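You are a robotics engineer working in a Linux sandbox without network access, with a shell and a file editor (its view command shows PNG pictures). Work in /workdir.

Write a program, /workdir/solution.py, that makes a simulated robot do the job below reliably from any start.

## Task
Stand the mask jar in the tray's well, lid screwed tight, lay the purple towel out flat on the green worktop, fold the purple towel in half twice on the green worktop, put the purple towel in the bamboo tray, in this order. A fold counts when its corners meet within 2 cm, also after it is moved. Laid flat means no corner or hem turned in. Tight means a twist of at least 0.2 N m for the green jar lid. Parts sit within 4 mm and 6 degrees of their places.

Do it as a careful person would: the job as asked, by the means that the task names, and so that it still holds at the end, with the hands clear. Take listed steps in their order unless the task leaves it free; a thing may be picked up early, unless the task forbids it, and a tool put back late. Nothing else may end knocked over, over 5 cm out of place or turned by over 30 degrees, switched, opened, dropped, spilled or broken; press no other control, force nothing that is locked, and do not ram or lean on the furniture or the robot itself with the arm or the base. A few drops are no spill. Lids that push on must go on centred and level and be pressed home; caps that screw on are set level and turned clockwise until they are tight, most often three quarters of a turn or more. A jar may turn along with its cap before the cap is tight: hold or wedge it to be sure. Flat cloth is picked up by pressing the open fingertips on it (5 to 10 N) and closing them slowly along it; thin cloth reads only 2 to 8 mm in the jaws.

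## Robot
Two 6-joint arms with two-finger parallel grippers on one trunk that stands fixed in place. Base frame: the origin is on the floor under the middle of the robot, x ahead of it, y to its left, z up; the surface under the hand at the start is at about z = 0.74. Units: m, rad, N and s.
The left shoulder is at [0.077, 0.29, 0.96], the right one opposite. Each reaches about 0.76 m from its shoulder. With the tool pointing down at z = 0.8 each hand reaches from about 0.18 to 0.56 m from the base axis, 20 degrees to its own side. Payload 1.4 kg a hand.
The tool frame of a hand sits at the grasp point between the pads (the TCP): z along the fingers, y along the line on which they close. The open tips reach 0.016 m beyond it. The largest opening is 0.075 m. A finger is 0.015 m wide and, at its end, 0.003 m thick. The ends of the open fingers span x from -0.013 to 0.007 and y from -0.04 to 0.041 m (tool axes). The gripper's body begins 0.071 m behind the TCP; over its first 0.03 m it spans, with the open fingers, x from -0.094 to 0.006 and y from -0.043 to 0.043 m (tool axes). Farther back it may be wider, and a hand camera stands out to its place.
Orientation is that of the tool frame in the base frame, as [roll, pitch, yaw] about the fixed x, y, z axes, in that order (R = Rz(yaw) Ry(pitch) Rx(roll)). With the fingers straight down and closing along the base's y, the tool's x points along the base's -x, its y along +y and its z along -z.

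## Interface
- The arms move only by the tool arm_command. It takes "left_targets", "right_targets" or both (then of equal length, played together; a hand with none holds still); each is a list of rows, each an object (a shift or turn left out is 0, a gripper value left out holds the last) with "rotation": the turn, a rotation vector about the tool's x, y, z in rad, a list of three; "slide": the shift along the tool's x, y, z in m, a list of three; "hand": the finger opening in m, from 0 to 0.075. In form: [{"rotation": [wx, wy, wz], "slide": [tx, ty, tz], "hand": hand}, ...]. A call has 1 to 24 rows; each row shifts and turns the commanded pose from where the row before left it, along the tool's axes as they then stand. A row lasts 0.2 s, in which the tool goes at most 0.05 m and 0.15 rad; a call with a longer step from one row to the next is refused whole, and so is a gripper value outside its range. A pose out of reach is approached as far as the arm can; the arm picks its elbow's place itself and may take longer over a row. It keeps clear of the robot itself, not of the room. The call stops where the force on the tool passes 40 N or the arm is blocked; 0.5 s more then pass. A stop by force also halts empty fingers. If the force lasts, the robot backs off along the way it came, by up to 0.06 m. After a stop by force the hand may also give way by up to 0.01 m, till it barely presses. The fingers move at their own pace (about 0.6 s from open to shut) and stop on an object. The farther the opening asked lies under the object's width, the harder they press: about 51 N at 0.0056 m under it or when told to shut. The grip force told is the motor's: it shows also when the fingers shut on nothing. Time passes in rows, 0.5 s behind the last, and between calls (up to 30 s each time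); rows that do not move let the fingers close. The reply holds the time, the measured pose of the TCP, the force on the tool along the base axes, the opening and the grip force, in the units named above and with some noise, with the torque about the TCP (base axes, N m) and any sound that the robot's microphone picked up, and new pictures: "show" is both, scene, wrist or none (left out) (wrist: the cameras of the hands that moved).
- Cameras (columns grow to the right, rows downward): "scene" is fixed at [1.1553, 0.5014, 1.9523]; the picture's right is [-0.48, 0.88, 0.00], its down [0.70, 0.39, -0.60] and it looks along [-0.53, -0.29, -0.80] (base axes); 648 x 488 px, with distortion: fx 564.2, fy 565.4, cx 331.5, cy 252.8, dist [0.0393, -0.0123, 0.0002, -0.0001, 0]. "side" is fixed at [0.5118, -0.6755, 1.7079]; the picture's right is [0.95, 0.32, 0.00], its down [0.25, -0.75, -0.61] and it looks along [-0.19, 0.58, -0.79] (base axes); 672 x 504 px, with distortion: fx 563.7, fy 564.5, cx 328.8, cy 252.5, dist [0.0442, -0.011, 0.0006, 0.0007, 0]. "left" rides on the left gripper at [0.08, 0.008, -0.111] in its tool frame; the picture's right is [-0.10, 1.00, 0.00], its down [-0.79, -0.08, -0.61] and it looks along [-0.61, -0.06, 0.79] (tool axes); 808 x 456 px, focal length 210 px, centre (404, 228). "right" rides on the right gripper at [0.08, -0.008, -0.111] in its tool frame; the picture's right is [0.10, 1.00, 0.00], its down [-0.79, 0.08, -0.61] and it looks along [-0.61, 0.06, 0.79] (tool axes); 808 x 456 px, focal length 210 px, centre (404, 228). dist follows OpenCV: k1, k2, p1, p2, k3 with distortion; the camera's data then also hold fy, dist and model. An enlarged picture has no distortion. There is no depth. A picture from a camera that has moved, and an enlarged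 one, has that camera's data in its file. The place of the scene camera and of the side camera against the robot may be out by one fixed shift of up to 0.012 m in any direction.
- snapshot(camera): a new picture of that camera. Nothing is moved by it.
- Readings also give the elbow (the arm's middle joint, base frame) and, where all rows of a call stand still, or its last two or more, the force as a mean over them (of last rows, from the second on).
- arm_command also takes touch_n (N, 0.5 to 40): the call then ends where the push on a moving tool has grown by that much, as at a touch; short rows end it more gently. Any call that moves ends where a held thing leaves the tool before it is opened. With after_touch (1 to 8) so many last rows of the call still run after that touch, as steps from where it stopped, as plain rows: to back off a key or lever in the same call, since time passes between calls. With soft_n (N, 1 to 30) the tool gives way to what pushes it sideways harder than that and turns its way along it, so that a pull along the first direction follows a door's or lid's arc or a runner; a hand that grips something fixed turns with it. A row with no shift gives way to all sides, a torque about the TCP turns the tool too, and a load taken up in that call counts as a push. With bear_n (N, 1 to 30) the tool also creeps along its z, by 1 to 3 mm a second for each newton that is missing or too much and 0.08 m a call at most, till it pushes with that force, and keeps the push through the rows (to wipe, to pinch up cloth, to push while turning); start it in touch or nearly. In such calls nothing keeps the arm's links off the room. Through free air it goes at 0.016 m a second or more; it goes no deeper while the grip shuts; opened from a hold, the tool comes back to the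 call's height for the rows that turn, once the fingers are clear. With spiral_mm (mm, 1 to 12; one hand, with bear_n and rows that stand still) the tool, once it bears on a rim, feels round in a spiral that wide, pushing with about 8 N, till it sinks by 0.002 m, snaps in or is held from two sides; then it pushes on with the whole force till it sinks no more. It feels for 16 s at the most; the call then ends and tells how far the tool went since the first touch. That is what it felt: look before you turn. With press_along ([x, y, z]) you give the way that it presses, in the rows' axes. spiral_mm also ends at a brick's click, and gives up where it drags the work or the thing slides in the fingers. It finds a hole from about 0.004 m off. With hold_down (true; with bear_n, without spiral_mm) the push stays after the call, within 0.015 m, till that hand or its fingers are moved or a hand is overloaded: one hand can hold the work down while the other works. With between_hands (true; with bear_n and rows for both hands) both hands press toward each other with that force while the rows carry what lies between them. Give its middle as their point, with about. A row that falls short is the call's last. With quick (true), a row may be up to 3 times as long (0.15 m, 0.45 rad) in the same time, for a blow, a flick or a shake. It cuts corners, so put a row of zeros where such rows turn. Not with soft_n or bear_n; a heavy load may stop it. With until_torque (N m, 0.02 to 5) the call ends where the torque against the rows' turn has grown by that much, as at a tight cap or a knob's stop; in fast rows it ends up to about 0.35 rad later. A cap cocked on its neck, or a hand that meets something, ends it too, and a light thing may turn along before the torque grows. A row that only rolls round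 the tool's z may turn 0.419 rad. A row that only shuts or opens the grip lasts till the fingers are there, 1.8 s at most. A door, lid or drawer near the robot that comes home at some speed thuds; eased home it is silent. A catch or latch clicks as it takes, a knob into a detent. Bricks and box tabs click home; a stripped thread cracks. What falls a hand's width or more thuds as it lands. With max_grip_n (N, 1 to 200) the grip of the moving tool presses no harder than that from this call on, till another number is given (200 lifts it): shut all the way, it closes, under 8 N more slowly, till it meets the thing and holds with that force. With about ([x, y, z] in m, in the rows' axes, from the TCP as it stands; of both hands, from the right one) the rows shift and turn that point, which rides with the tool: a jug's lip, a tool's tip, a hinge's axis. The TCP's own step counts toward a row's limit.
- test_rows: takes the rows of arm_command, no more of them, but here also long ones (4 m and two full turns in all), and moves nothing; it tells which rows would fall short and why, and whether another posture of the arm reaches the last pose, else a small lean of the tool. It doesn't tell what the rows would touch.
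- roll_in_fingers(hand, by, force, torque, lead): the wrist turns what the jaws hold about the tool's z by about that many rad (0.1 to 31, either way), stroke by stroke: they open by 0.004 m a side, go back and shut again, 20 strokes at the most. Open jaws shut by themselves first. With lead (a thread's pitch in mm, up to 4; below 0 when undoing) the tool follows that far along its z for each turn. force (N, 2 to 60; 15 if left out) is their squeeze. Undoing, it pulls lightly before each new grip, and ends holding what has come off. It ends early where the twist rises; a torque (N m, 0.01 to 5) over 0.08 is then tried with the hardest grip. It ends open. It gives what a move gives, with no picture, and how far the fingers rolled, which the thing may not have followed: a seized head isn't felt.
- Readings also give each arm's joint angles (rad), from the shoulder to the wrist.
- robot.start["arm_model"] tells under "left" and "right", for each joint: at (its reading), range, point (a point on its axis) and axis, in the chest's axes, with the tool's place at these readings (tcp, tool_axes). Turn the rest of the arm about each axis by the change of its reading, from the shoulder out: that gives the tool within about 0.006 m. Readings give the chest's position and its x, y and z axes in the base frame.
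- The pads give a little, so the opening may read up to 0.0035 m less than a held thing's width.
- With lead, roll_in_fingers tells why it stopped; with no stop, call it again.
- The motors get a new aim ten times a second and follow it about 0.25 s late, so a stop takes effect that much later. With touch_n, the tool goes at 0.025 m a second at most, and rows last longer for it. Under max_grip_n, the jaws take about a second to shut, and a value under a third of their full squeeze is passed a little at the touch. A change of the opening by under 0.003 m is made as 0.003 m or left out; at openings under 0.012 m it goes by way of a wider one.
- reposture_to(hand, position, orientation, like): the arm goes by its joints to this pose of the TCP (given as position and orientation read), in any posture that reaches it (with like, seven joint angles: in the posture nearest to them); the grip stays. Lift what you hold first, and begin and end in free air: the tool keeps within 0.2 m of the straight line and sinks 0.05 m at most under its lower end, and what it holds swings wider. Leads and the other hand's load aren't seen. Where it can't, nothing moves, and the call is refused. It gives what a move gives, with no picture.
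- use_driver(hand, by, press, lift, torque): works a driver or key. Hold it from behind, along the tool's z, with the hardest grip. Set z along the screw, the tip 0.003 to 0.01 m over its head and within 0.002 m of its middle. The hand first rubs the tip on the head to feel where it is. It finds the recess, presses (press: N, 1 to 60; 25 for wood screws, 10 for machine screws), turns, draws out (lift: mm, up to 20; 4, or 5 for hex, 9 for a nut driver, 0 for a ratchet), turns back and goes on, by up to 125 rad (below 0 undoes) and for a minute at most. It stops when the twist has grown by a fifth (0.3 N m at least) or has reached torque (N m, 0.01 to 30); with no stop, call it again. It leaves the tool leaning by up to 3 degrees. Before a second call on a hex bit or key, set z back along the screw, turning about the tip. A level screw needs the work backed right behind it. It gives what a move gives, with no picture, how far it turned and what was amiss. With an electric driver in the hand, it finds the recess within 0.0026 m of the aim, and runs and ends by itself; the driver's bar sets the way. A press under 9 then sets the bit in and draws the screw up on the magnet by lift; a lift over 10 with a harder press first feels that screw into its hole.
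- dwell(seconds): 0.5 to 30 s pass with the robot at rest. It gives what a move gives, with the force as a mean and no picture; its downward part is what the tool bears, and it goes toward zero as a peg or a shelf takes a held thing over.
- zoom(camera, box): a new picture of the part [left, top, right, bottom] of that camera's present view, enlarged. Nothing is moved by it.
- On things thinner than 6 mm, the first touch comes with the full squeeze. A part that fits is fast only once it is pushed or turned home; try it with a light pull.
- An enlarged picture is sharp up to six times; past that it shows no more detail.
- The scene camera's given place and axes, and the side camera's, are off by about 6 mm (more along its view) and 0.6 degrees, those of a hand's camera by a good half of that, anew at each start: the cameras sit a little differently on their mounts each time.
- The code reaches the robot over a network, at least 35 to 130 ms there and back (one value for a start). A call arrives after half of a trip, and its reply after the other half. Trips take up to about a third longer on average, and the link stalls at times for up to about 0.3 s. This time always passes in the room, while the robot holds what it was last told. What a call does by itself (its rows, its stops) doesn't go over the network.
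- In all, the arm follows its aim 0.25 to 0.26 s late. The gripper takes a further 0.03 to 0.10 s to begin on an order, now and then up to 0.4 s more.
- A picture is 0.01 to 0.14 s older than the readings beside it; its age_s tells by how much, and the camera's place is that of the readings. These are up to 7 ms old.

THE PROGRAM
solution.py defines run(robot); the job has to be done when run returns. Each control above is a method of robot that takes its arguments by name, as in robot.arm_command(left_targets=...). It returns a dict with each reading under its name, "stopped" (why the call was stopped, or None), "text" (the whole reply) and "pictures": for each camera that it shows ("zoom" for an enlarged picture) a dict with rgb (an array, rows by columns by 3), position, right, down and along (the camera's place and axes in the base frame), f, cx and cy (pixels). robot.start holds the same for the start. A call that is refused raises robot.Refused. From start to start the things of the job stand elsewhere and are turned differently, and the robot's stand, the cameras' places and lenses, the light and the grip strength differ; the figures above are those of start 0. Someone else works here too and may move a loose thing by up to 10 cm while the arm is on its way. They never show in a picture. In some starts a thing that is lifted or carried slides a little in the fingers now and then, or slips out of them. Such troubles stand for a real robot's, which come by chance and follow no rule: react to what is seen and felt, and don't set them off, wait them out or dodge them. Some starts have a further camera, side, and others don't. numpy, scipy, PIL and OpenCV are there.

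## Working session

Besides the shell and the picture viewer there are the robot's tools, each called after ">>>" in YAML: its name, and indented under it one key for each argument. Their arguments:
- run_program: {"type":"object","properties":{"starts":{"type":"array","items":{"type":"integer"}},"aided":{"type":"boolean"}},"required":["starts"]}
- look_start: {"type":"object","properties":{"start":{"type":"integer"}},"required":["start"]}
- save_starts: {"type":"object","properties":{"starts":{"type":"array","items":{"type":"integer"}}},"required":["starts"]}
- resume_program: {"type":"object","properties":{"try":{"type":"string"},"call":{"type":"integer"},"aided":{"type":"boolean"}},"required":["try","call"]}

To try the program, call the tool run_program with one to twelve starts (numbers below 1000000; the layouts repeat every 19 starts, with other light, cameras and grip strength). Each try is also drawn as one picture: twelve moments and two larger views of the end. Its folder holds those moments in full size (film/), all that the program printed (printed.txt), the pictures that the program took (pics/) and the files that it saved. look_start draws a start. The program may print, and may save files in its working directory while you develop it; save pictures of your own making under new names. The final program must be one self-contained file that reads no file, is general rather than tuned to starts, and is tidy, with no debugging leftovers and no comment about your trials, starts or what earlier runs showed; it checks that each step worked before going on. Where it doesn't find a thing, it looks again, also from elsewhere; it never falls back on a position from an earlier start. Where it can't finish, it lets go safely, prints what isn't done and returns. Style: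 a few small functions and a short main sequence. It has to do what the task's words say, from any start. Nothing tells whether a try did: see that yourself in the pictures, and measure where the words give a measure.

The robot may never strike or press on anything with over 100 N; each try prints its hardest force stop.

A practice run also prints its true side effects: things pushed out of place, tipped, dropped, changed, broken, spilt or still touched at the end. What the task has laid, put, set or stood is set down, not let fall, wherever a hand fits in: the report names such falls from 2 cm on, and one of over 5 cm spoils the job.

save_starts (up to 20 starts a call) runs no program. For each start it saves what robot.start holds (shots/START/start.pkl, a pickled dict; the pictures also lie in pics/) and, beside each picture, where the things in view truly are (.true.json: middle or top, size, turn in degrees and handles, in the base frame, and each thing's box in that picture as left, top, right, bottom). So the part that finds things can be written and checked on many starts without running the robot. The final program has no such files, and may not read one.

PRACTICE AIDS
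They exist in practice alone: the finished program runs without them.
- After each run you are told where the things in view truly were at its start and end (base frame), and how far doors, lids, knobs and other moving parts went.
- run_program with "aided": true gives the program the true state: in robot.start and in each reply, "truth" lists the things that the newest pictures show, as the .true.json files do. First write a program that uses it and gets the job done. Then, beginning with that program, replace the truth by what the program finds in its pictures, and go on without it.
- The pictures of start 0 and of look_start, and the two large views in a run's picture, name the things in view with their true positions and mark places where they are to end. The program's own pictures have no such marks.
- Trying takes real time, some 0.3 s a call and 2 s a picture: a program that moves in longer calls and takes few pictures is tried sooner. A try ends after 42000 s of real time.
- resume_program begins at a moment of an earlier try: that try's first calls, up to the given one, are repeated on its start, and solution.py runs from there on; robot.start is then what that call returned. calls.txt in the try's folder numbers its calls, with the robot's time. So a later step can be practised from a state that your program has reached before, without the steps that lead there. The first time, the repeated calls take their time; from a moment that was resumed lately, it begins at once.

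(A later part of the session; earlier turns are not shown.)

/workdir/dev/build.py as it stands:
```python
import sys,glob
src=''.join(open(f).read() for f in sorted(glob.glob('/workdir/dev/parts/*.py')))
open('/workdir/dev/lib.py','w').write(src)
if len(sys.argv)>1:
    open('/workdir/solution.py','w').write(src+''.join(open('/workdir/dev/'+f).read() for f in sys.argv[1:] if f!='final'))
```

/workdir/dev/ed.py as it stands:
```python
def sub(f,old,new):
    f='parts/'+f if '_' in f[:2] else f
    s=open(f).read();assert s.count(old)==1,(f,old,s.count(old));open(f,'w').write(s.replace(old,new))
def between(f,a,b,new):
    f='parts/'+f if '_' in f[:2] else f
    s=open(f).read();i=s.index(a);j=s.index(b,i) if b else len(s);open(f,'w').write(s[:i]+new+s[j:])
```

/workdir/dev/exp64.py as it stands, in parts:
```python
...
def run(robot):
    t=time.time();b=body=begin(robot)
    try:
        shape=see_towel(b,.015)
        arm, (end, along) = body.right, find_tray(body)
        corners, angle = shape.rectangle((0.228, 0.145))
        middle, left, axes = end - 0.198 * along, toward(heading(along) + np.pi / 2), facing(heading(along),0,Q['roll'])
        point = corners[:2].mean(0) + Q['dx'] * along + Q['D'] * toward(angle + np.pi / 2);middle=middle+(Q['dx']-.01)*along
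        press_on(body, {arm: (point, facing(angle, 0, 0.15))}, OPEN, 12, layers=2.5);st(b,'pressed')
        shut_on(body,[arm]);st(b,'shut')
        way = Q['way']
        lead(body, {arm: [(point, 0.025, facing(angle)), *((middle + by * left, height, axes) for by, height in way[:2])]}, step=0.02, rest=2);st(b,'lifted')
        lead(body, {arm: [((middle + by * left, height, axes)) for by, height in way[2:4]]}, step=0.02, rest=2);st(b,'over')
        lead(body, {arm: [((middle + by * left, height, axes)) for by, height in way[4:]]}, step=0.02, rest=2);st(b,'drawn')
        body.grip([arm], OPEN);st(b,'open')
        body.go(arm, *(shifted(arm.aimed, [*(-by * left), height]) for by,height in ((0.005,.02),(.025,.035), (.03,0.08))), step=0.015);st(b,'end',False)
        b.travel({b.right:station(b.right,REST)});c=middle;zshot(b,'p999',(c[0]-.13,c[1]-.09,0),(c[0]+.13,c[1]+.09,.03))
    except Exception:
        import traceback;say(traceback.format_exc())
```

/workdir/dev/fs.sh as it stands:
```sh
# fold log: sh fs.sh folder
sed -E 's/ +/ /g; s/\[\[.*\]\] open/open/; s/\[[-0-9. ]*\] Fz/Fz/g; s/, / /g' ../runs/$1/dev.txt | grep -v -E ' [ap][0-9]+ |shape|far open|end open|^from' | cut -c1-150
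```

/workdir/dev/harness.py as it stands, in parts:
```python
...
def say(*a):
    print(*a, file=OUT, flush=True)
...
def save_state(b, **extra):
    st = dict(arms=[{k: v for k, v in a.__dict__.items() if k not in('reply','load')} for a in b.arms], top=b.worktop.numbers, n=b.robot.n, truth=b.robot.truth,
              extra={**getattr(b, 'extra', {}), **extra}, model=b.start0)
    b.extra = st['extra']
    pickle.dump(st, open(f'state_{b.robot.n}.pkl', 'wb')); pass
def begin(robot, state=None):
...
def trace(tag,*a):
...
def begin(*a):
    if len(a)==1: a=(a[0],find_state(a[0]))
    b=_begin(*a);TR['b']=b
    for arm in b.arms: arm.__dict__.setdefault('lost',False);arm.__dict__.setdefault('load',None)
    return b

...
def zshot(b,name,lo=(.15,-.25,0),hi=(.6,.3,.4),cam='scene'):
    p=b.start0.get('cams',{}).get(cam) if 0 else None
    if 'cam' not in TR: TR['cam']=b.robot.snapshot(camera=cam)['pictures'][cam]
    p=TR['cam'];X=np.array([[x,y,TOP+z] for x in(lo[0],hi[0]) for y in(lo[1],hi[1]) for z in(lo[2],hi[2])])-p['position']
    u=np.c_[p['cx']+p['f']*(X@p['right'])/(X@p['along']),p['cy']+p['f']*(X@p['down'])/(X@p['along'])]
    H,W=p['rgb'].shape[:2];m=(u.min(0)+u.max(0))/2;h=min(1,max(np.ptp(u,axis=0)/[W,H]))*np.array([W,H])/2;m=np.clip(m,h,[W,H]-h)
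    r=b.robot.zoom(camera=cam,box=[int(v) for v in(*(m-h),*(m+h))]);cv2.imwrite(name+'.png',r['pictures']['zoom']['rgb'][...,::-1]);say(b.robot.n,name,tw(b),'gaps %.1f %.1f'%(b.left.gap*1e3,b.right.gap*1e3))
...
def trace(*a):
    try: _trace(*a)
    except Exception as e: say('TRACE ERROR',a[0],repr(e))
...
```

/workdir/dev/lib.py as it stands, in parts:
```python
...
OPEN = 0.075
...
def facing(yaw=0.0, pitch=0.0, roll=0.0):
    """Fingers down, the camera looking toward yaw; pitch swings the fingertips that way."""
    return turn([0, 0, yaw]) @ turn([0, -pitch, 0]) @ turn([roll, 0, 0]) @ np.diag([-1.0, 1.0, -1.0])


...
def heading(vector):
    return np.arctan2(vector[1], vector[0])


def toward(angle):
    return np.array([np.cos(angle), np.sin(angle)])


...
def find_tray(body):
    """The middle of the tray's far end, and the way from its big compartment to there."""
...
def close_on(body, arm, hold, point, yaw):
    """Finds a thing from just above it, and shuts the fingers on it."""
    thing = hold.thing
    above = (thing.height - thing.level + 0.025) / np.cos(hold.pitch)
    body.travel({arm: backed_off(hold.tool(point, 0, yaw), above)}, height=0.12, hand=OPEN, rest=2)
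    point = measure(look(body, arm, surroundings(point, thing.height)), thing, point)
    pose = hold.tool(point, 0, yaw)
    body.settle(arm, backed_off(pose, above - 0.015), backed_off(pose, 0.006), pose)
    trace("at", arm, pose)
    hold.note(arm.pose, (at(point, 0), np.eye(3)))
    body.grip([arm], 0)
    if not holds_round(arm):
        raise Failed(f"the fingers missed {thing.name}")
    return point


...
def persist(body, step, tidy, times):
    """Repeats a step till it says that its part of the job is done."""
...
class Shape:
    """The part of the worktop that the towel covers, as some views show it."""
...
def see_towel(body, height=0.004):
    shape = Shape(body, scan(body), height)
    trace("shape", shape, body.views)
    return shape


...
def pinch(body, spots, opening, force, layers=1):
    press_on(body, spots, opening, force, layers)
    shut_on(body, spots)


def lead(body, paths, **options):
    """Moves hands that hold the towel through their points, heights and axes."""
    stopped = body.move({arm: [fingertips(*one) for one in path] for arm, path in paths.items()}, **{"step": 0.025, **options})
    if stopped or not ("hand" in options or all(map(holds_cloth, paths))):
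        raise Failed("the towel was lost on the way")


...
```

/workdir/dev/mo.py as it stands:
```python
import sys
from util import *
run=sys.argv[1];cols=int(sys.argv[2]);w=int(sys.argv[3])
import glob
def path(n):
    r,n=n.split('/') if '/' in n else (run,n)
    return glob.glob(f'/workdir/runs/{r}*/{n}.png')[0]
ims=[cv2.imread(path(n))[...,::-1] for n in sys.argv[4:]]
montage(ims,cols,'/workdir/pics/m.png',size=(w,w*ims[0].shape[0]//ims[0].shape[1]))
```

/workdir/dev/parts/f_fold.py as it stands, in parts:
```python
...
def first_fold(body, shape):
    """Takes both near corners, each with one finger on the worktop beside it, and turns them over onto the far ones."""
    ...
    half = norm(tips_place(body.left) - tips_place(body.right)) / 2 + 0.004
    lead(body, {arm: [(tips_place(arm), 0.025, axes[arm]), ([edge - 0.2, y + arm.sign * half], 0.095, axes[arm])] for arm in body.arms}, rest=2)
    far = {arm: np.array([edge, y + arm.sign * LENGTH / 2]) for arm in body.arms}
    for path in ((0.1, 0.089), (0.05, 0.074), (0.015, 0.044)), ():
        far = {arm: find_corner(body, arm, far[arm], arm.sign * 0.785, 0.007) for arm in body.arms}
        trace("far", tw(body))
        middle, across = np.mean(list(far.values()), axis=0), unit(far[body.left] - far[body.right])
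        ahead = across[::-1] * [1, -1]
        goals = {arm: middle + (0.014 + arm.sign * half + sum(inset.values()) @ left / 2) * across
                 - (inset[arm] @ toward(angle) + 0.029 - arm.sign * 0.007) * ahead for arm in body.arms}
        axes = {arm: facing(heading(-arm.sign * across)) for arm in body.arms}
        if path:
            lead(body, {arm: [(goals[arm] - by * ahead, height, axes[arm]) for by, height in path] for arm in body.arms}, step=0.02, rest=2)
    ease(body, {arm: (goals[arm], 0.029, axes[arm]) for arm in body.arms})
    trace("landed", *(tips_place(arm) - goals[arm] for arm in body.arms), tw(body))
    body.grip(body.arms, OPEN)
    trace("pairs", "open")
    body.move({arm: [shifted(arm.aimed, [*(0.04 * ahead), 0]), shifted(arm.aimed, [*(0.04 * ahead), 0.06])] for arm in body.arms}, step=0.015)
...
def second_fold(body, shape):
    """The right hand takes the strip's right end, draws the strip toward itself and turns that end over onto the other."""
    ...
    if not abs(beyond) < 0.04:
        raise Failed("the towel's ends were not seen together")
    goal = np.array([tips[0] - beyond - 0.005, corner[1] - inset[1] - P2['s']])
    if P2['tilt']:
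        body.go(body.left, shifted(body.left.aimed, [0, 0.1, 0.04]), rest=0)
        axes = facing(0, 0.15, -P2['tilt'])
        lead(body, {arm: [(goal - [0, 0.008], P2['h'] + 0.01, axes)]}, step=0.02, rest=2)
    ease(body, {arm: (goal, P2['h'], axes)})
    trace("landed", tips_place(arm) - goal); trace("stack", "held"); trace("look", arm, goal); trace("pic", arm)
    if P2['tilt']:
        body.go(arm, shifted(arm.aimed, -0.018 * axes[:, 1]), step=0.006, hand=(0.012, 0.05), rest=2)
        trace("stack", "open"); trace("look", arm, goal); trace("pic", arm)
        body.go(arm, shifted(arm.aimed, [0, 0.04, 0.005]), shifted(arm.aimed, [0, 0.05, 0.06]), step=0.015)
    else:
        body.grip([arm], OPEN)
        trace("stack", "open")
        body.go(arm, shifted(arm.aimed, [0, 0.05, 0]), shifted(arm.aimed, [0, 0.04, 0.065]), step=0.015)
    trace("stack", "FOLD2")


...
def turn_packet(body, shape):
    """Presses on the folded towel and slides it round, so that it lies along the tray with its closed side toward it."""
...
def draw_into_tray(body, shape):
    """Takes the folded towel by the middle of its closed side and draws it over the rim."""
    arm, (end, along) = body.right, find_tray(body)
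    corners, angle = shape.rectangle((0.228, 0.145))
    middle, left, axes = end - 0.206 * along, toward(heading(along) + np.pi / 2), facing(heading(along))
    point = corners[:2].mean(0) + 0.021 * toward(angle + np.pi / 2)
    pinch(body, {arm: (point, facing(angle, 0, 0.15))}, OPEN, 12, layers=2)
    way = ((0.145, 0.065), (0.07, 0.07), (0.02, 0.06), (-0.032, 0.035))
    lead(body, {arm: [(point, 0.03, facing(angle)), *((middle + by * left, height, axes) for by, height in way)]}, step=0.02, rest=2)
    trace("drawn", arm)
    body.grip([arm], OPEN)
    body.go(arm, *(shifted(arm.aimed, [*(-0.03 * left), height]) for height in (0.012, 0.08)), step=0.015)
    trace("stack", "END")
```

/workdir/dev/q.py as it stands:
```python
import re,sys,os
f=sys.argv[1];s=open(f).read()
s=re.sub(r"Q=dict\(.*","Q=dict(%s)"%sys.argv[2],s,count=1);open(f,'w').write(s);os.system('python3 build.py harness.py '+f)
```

>>> resume_program:
  try: "066_start57"
  call: 174
  aided: true

```text
start 57: the program ran to its end; ended at 376 s after 57 calls; force stops 0; side effects: none; picture: runs/087_start57/film.png
truly, at the start (base frame, m): mask jar middle [0.412, 0.37, 0.764], turned 0.0 degrees; green jar lid middle [0.506, 0.371, 0.747], turned 146.0 degrees; purple towel middle [0.357, 0.093, 0.764], its own corners [[0.27, 0.072, 0.743], [0.391, -0.031, 0.743], [0.471, 0.134, 0.743], [0.257, 0.111, 0.765]], 26% lying open; green worktop top [0.435, -0.012, 0.74], turned -90.0 degrees; tray top [0.301, -0.348, 0.745], turned -90.0 degrees; bamboo tray middle [0.337, -0.348, 0.753], turned -90.0 degrees; tester wipe middle [0.404, 0.517, 0.804], its own corners [[0.373, 0.55, 0.803], [0.375, 0.49, 0.803], [0.435, 0.484, 0.803], [0.433, 0.544, 0.803]], 100% lying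 open; compact lid middle [0.305, 0.57, 0.814], turned to -0.0 degrees (shut 0.0, open 115.0); blush compact middle [0.305, 0.57, 0.805], turned -90.0 degrees
truly, at the end (base frame, m): mask jar middle [0.469, -0.348, 0.769], turned -125.0 degrees; green jar lid middle [0.469, -0.348, 0.791], turned 179.0 degrees; purple towel middle [0.293, -0.35, 0.758], its own corners [[0.186, -0.29, 0.759], [0.195, -0.286, 0.765], [0.194, -0.276, 0.75], [0.189, -0.296, 0.754]], 26% lying open; green worktop top [0.435, -0.012, 0.74], turned -90.0 degrees; tray top [0.3, -0.348, 0.745], turned -90.0 degrees; compact lid middle [0.305, 0.57, 0.814], turned to -0.0 degrees (shut 0.0, open 115.0); blush compact middle [0.305, 0.57, 0.805], turned -90.0 degrees; tester wipe middle [0.404, 0.517, 0.804], its own corners [[0.373, 0.55, 0.803], [0.375, 0.49, 0.803], [0.435, 0.484, 0.803], [0.433, 0.544, 0.803]], 100% lying open; bamboo tray middle [0.337, -0.348, 0.753], turned -90.0 degrees; stray mascara middle [0.395, 0.63, 0.86], turned 0.0 degrees; pink scent flask middle [0.275, -0.633, 0.774], turned -85.0 degrees; tester brush middle [0.338, 0.687, 0.808], turned 86.0 degrees; atomiser pump middle [0.425, -0.653, 0.782], turned -90.0 degrees; purple scent flask middle [0.291, -0.703, 0.774], turned -87.0 degrees; glass cloth middle [0.538, 0.588, 0.803], its own corners [[0.459, 0.66, 0.804], [0.467, 0.512, 0.803], [0.614, 0.517, 0.803], [0.606, 0.665, 0.803]], 100% lying open; tester brush middle [0.338, 0.727, 0.808], turned 86.0 degrees
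truly, parts that move: compact lid turns from 0 (shut) to 115 (open) degrees: -0 at the start, -0 to -0 on the way, -0 at the end
```

```bash
cd /workdir/dev; sh fs.sh 087_start57; cd ../runs/087_start57; n=$(ls l*.png p*.png | sed 's/.png//'); cd ../../dev; echo $n; python3 mo.py 087_start57 4 420 $n
```

```text
180 corner r [ 460. -171.] seen-true [(0 -7.6 -3.3) (1 -2.5 3.7)]
182 inset [-56.3 3.1]
183 pinch r [405 -160 18] Fz 10.3 gap 10.0
186 corner r [474. 23.] seen-true [(2 -5.7 11.1) (3 1.2 4.1)]
190 corner r [474. 23.] seen-true [(2 -5.1 10.4) (3 1.9 3.4)]
192 beyond 3.7 true -3.4
195 landed [2.9 0.5]
196 held at [468 -7] along [22 30 -16 -37] across [-12 -5 3 15] z [5 15 66 57] spread 70
202 open at [477 12] along [3 11 -4 -10] across [-4 2 -3 4] z [5 12 44 48] spread 21
207 FOLD2 at [478 18] along [-3 4 4 -4] across [-2 3 -3 2] z [4 8 14 20] spread 9
218 TURNED at [210 -36] along [-3 4 4 -4] across [-2 3 -3 2] z [4 8 14 20] spread 9
224 pinch r [311 -143 24] Fz 10.8 gap 12.8
225 drawn r [300 -377 53] Fz -0.5 gap 11.0
228 END at [197 -286] along [-3 2 5 -4] across [-11 9 3 -1] z [10 14 19 25] spread 21
l192 l198 l204 p198 p204 p998 p999
```

View /workdir/pics/m.png

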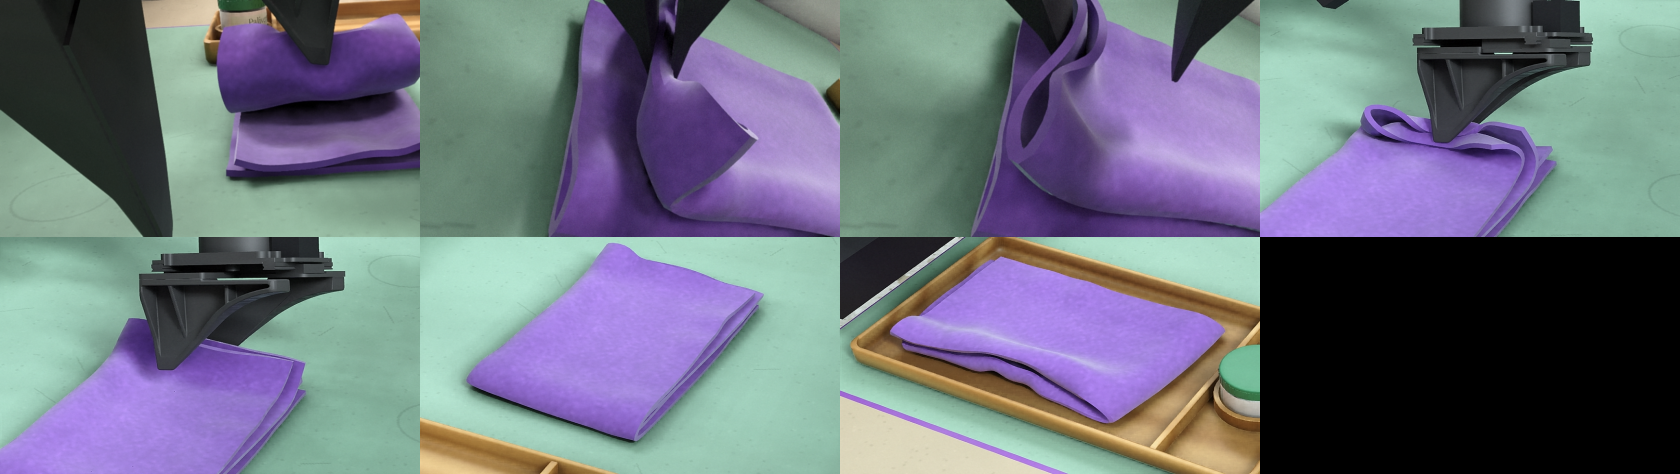

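```bash
cd /workdir/dev; ls ../runs/087_start57/state*; sed -i "s/P2 = dict(.*/P2 = dict(D=0.005, w=0.055, s=0.036, h=0.026, force=11, roll=0.1, tilt=0.7)/" parts/f_fold.py; sed -i 's/layers=2.5/layers=2/; s/0.198 \* along/0.206 * along/' exp64.py; python3 q.py exp64.py "dx=0,D=.021,way=((0.16,0.06),(0.10,0.1),(0.04, 0.112), (0.01, 0.09), (-0.032, 0.035)),roll=0,pic=False"
```

```text
../runs/087_start57/state_177.pkl
../runs/087_start57/state_211.pkl
../runs/087_start57/state_221.pkl
```

>>> resume_program:
  try: "087_start57"
  call: 221
  aided: true

```text
start 57: the program ran to its end; ended at 386 s after 21 calls; force stops 0; side effects: none; picture: runs/088_start57/film.png
truly, at the start (base frame, m): mask jar middle [0.412, 0.37, 0.764], turned 0.0 degrees; green jar lid middle [0.506, 0.371, 0.747], turned 146.0 degrees; purple towel middle [0.357, 0.093, 0.764], its own corners [[0.27, 0.072, 0.743], [0.391, -0.031, 0.743], [0.471, 0.134, 0.743], [0.257, 0.111, 0.765]], 26% lying open; green worktop top [0.435, -0.012, 0.74], turned -90.0 degrees; tray top [0.301, -0.348, 0.745], turned -90.0 degrees; bamboo tray middle [0.337, -0.348, 0.753], turned -90.0 degrees; tester wipe middle [0.404, 0.517, 0.804], its own corners [[0.373, 0.55, 0.803], [0.375, 0.49, 0.803], [0.435, 0.484, 0.803], [0.433, 0.544, 0.803]], 100% lying open; compact lid middle [0.305, 0.57, 0.814], turned to -0.0 degrees (shut 0.0, open 115.0); blush compact middle [0.305, 0.57, 0.805], turned -90.0 degrees
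truly, at the end (base frame, m): mask jar middle [0.469, -0.348, 0.769], turned -125.0 degrees; green jar lid middle [0.469, -0.348, 0.791], turned 179.0 degrees; purple towel middle [0.289, -0.354, 0.759], its own corners [[0.181, -0.295, 0.76], [0.196, -0.285, 0.766], [0.187, -0.291, 0.75], [0.181, -0.304, 0.754]], 26% lying open; green worktop top [0.435, -0.012, 0.74], turned -90.0 degrees; tray top [0.3, -0.348, 0.745], turned -90.0 degrees; compact lid middle [0.305, 0.57, 0.814], turned to -0.0 degrees (shut 0.0, open 115.0); blush compact middle [0.305, 0.57, 0.805], turned -90.0 degrees; tester wipe middle [0.404, 0.517, 0.804], its own corners [[0.373, 0.55, 0.803], [0.375, 0.49, 0.803], [0.435, 0.484, 0.803], [0.433, 0.544, 0.803]], 100% lying open; bamboo tray middle [0.337, -0.348, 0.753], turned -90.0 degrees; stray mascara middle [0.395, 0.63, 0.86], turned 0.0 degrees; pink scent flask middle [0.275, -0.633, 0.774], turned -85.0 degrees; tester brush middle [0.338, 0.687, 0.808], turned 86.0 degrees; atomiser pump middle [0.425, -0.653, 0.782], turned -90.0 degrees; purple scent flask middle [0.291, -0.703, 0.774], turned -87.0 degrees; glass cloth middle [0.538, 0.588, 0.803], its own corners [[0.459, 0.66, 0.804], [0.467, 0.512, 0.803], [0.614, 0.517, 0.803], [0.606, 0.665, 0.803]], 100% lying open; tester brush middle [0.338, 0.727, 0.808], turned 86.0 degrees
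truly, parts that move: compact lid turns from 0 (shut) to 115 (open) degrees: -0 at the start, -0 to -0 on the way, -0 at the end
```

```bash
cd /workdir/dev; sh fs.sh 088_start57; python3 q.py exp64.py "dx=-.035,D=.021,way=((0.16,0.06),(0.12,0.075),(0.06, 0.08), (0.02, 0.075), (-0.032, 0.035)),roll=0,pic=False"
```

```text
227 pressed [213 -33] x [0 -7 -7 1] y [0 -6 0 -4] z [4 8 14 20] tcp [311 -155 20] gap 74.8 spread 9
228 pinch r [313 -143 23] Fz 11.0 gap 13.8
229 shut [210 -50] x [0 -7 -7 2] y [0 -7 0 -4] z [4 8 14 20] tcp [313 -143 23] gap 13.8 spread 10
231 lifted [194 -211] x [0 -7 -7 3] y [0 -7 1 8] z [3 9 10 12] tcp [290 -245 114] gap 11.0 spread 18
233 over [195 -295] x [0 -4 -6 7] y [0 -14 -5 11] z [8 13 17 19] tcp [291 -336 109] gap 11.0 spread 27
235 drawn [193 -290] x [0 -6 -6 9] y [0 -14 -5 6] z [9 14 20 25] tcp [291 -377 55] gap 11.0 spread 25
237 open [193 -290] x [0 -6 -6 9] y [0 -13 -4 6] z [10 14 20 26] tcp [289 -378 54] gap 75.0 spread 24
239 end [193 -290] x [0 -6 -6 9] y [0 -13 -4 6] z [10 14 20 26] tcp [288 -406 130] gap 75.0 spread 24
```

>>> resume_program:
  try: "087_start57"
  call: 221
  aided: true

```text
start 57: the program ran to its end; ended at 386 s after 21 calls; force stops 0; side effects: none; picture: runs/089_start57/film.png
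truly, at the start (base frame, m): mask jar middle [0.412, 0.37, 0.764], turned 0.0 degrees; green jar lid middle [0.506, 0.371, 0.747], turned 146.0 degrees; purple towel middle [0.357, 0.093, 0.764], its own corners [[0.27, 0.072, 0.743], [0.391, -0.031, 0.743], [0.471, 0.134, 0.743], [0.257, 0.111, 0.765]], 26% lying open; green worktop top [0.435, -0.012, 0.74], turned -90.0 degrees; tray top [0.301, -0.348, 0.745], turned -90.0 degrees; bamboo tray middle [0.337, -0.348, 0.753], turned -90.0 degrees; tester wipe middle [0.404, 0.517, 0.804], its own corners [[0.373, 0.55, 0.803], [0.375, 0.49, 0.803], [0.435, 0.484, 0.803], [0.433, 0.544, 0.803]], 100% lying open; compact lid middle [0.305, 0.57, 0.814], turned to -0.0 degrees (shut 0.0, open 115.0); blush compact middle [0.305, 0.57, 0.805], turned -90.0 degrees
truly, at the end (base frame, m): mask jar middle [0.469, -0.348, 0.769], turned -125.0 degrees; green jar lid middle [0.469, -0.348, 0.791], turned 179.0 degrees; purple towel middle [0.279, -0.343, 0.759], its own corners [[0.168, -0.298, 0.771], [0.181, -0.294, 0.77], [0.174, -0.29, 0.75], [0.173, -0.301, 0.762]], 26% lying open; green worktop top [0.435, -0.012, 0.74], turned -90.0 degrees; tray top [0.3, -0.348, 0.745], turned -90.0 degrees; compact lid middle [0.305, 0.57, 0.814], turned to -0.0 degrees (shut 0.0, open 115.0); blush compact middle [0.305, 0.57, 0.805], turned -90.0 degrees; tester wipe middle [0.404, 0.517, 0.804], its own corners [[0.373, 0.55, 0.803], [0.375, 0.49, 0.803], [0.435, 0.484, 0.803], [0.433, 0.544, 0.803]], 100% lying open; bamboo tray middle [0.337, -0.348, 0.753], turned -90.0 degrees; stray mascara middle [0.395, 0.63, 0.86], turned 0.0 degrees; pink scent flask middle [0.275, -0.633, 0.774], turned -85.0 degrees;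 tester brush middle [0.338, 0.687, 0.808], turned 86.0 degrees; atomiser pump middle [0.425, -0.653, 0.782], turned -90.0 degrees; purple scent flask middle [0.291, -0.703, 0.774], turned -87.0 degrees; glass cloth middle [0.538, 0.588, 0.803], its own corners [[0.459, 0.66, 0.804], [0.467, 0.512, 0.803], [0.614, 0.517, 0.803], [0.606, 0.665, 0.803]], 100% lying open; tester brush middle [0.338, 0.727, 0.808], turned 86.0 degrees
truly, parts that move: compact lid turns from 0 (shut) to 115 (open) degrees: -0 at the start, -0 to -0 on the way, -0 at the end
```

```bash
cd /workdir/dev; sh fs.sh 089_start57; python3 mo.py 088_start57 2 500 p999 089_start57/p999
```

```text
227 pressed [213 -33] x [0 -7 -7 1] y [0 -6 0 -4] z [4 9 14 21] tcp [276 -155 20] gap 74.8 spread 9
228 pinch r [278 -145 24] Fz 10.1 gap 13.0
229 shut [208 -51] x [0 -6 -7 4] y [0 -6 0 -3] z [4 9 14 21] tcp [278 -145 24] gap 13.0 spread 11
231 lifted [180 -175] x [0 -5 -6 4] y [0 -8 -2 2] z [3 6 11 18] tcp [258 -224 91] gap 11.2 spread 13
233 over [175 -263] x [0 -3 -7 6] y [0 -12 -10 -2] z [31 32 38 45] tcp [257 -325 93] gap 11.2 spread 15
235 drawn [180 -289] x [0 -2 -4 7] y [0 -11 -7 -3] z [10 22 31 29] tcp [254 -376 54] gap 11.2 spread 12
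237 open [180 -289] x [0 -1 -6 7] y [0 -11 -8 -4] z [10 22 31 30] tcp [255 -378 53] gap 74.6 spread 14
239 end [180 -289] x [0 -1 -6 7] y [0 -11 -8 -4] z [10 22 31 30] tcp [253 -406 131] gap 74.6 spread 14
```

View /workdir/pics/m.png

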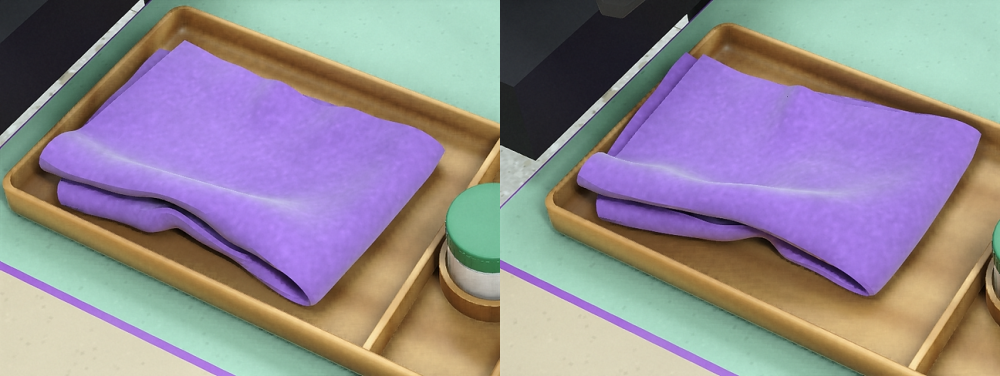

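```bash
cd /workdir/dev; python3 - <<'E'
from ed import *
between('f_fold.py','    middle, left, axes = end - 0.206','    trace("drawn"','''    middle, left, axes = end - 0.226 * along, toward(heading(along) + np.pi / 2), facing(heading(along) - 0.12)
    point = corners[:2].mean(0) - 0.03 * toward(angle) + 0.021 * toward(angle + np.pi / 2)
    pinch(body, {arm: (point, facing(angle, 0, 0.15))}, OPEN, 12, layers=2)
    way = ((0.16, 0.06), (0.12, 0.073), (0.06, 0.077), (0.02, 0.07), (-0.032, 0.035))
    lead(body, {arm: [(point, 0.025, facing(angle)), *((middle + by * left, height, axes) for by, height in way)]}, step=0.02, rest=2)
''')
sub('f_fold.py','(0.014 + arm.sign * half','(0.009 + arm.sign * half')
sub('f_fold.py','+ 0.029 - arm.sign * 0.007)','+ 0.025)')
sub('f_fold.py','; trace("look", arm, goal); trace("pic", arm)\n    if','\n    if')
sub('f_fold.py','trace("stack", "open"); trace("look", arm, goal); trace("pic", arm)','trace("stack", "open")')
E
cat > exp55.py <<'E'
def run(robot):
    t=time.time();b=begin(robot);b.tight=False;b.swept=0;b.enough=.995;b.face=1
    try:
        if robot.start['t']==0: persist(b,jar_step,put_back,9)
        say('JAR DONE',b.robot.n)
        persist(b,spread_step,lay_down,12)
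        say('FLAT',b.robot.n)
        first_fold(b,Shape(b,b.views))
        second_fold(b,see_towel(b,.008))
        turn_packet(b,see_towel(b,.015))
        draw_into_tray(b,see_towel(b,.015))
        see_towel(b,.02);e,a=find_tray(b);c=e-.2*a;zshot(b,'p999',(c[0]-.14,c[1]-.09,0),(c[0]+.2,c[1]+.09,.03))
    except Failed as e: print(e);say('FAILED',e)
    except Exception:
        import traceback;say(traceback.format_exc())
    save_state(b);say('wall',time.time()-t,b.reply['t'])
E
python3 build.py harness.py exp55.py
```

```text
(no output)
```

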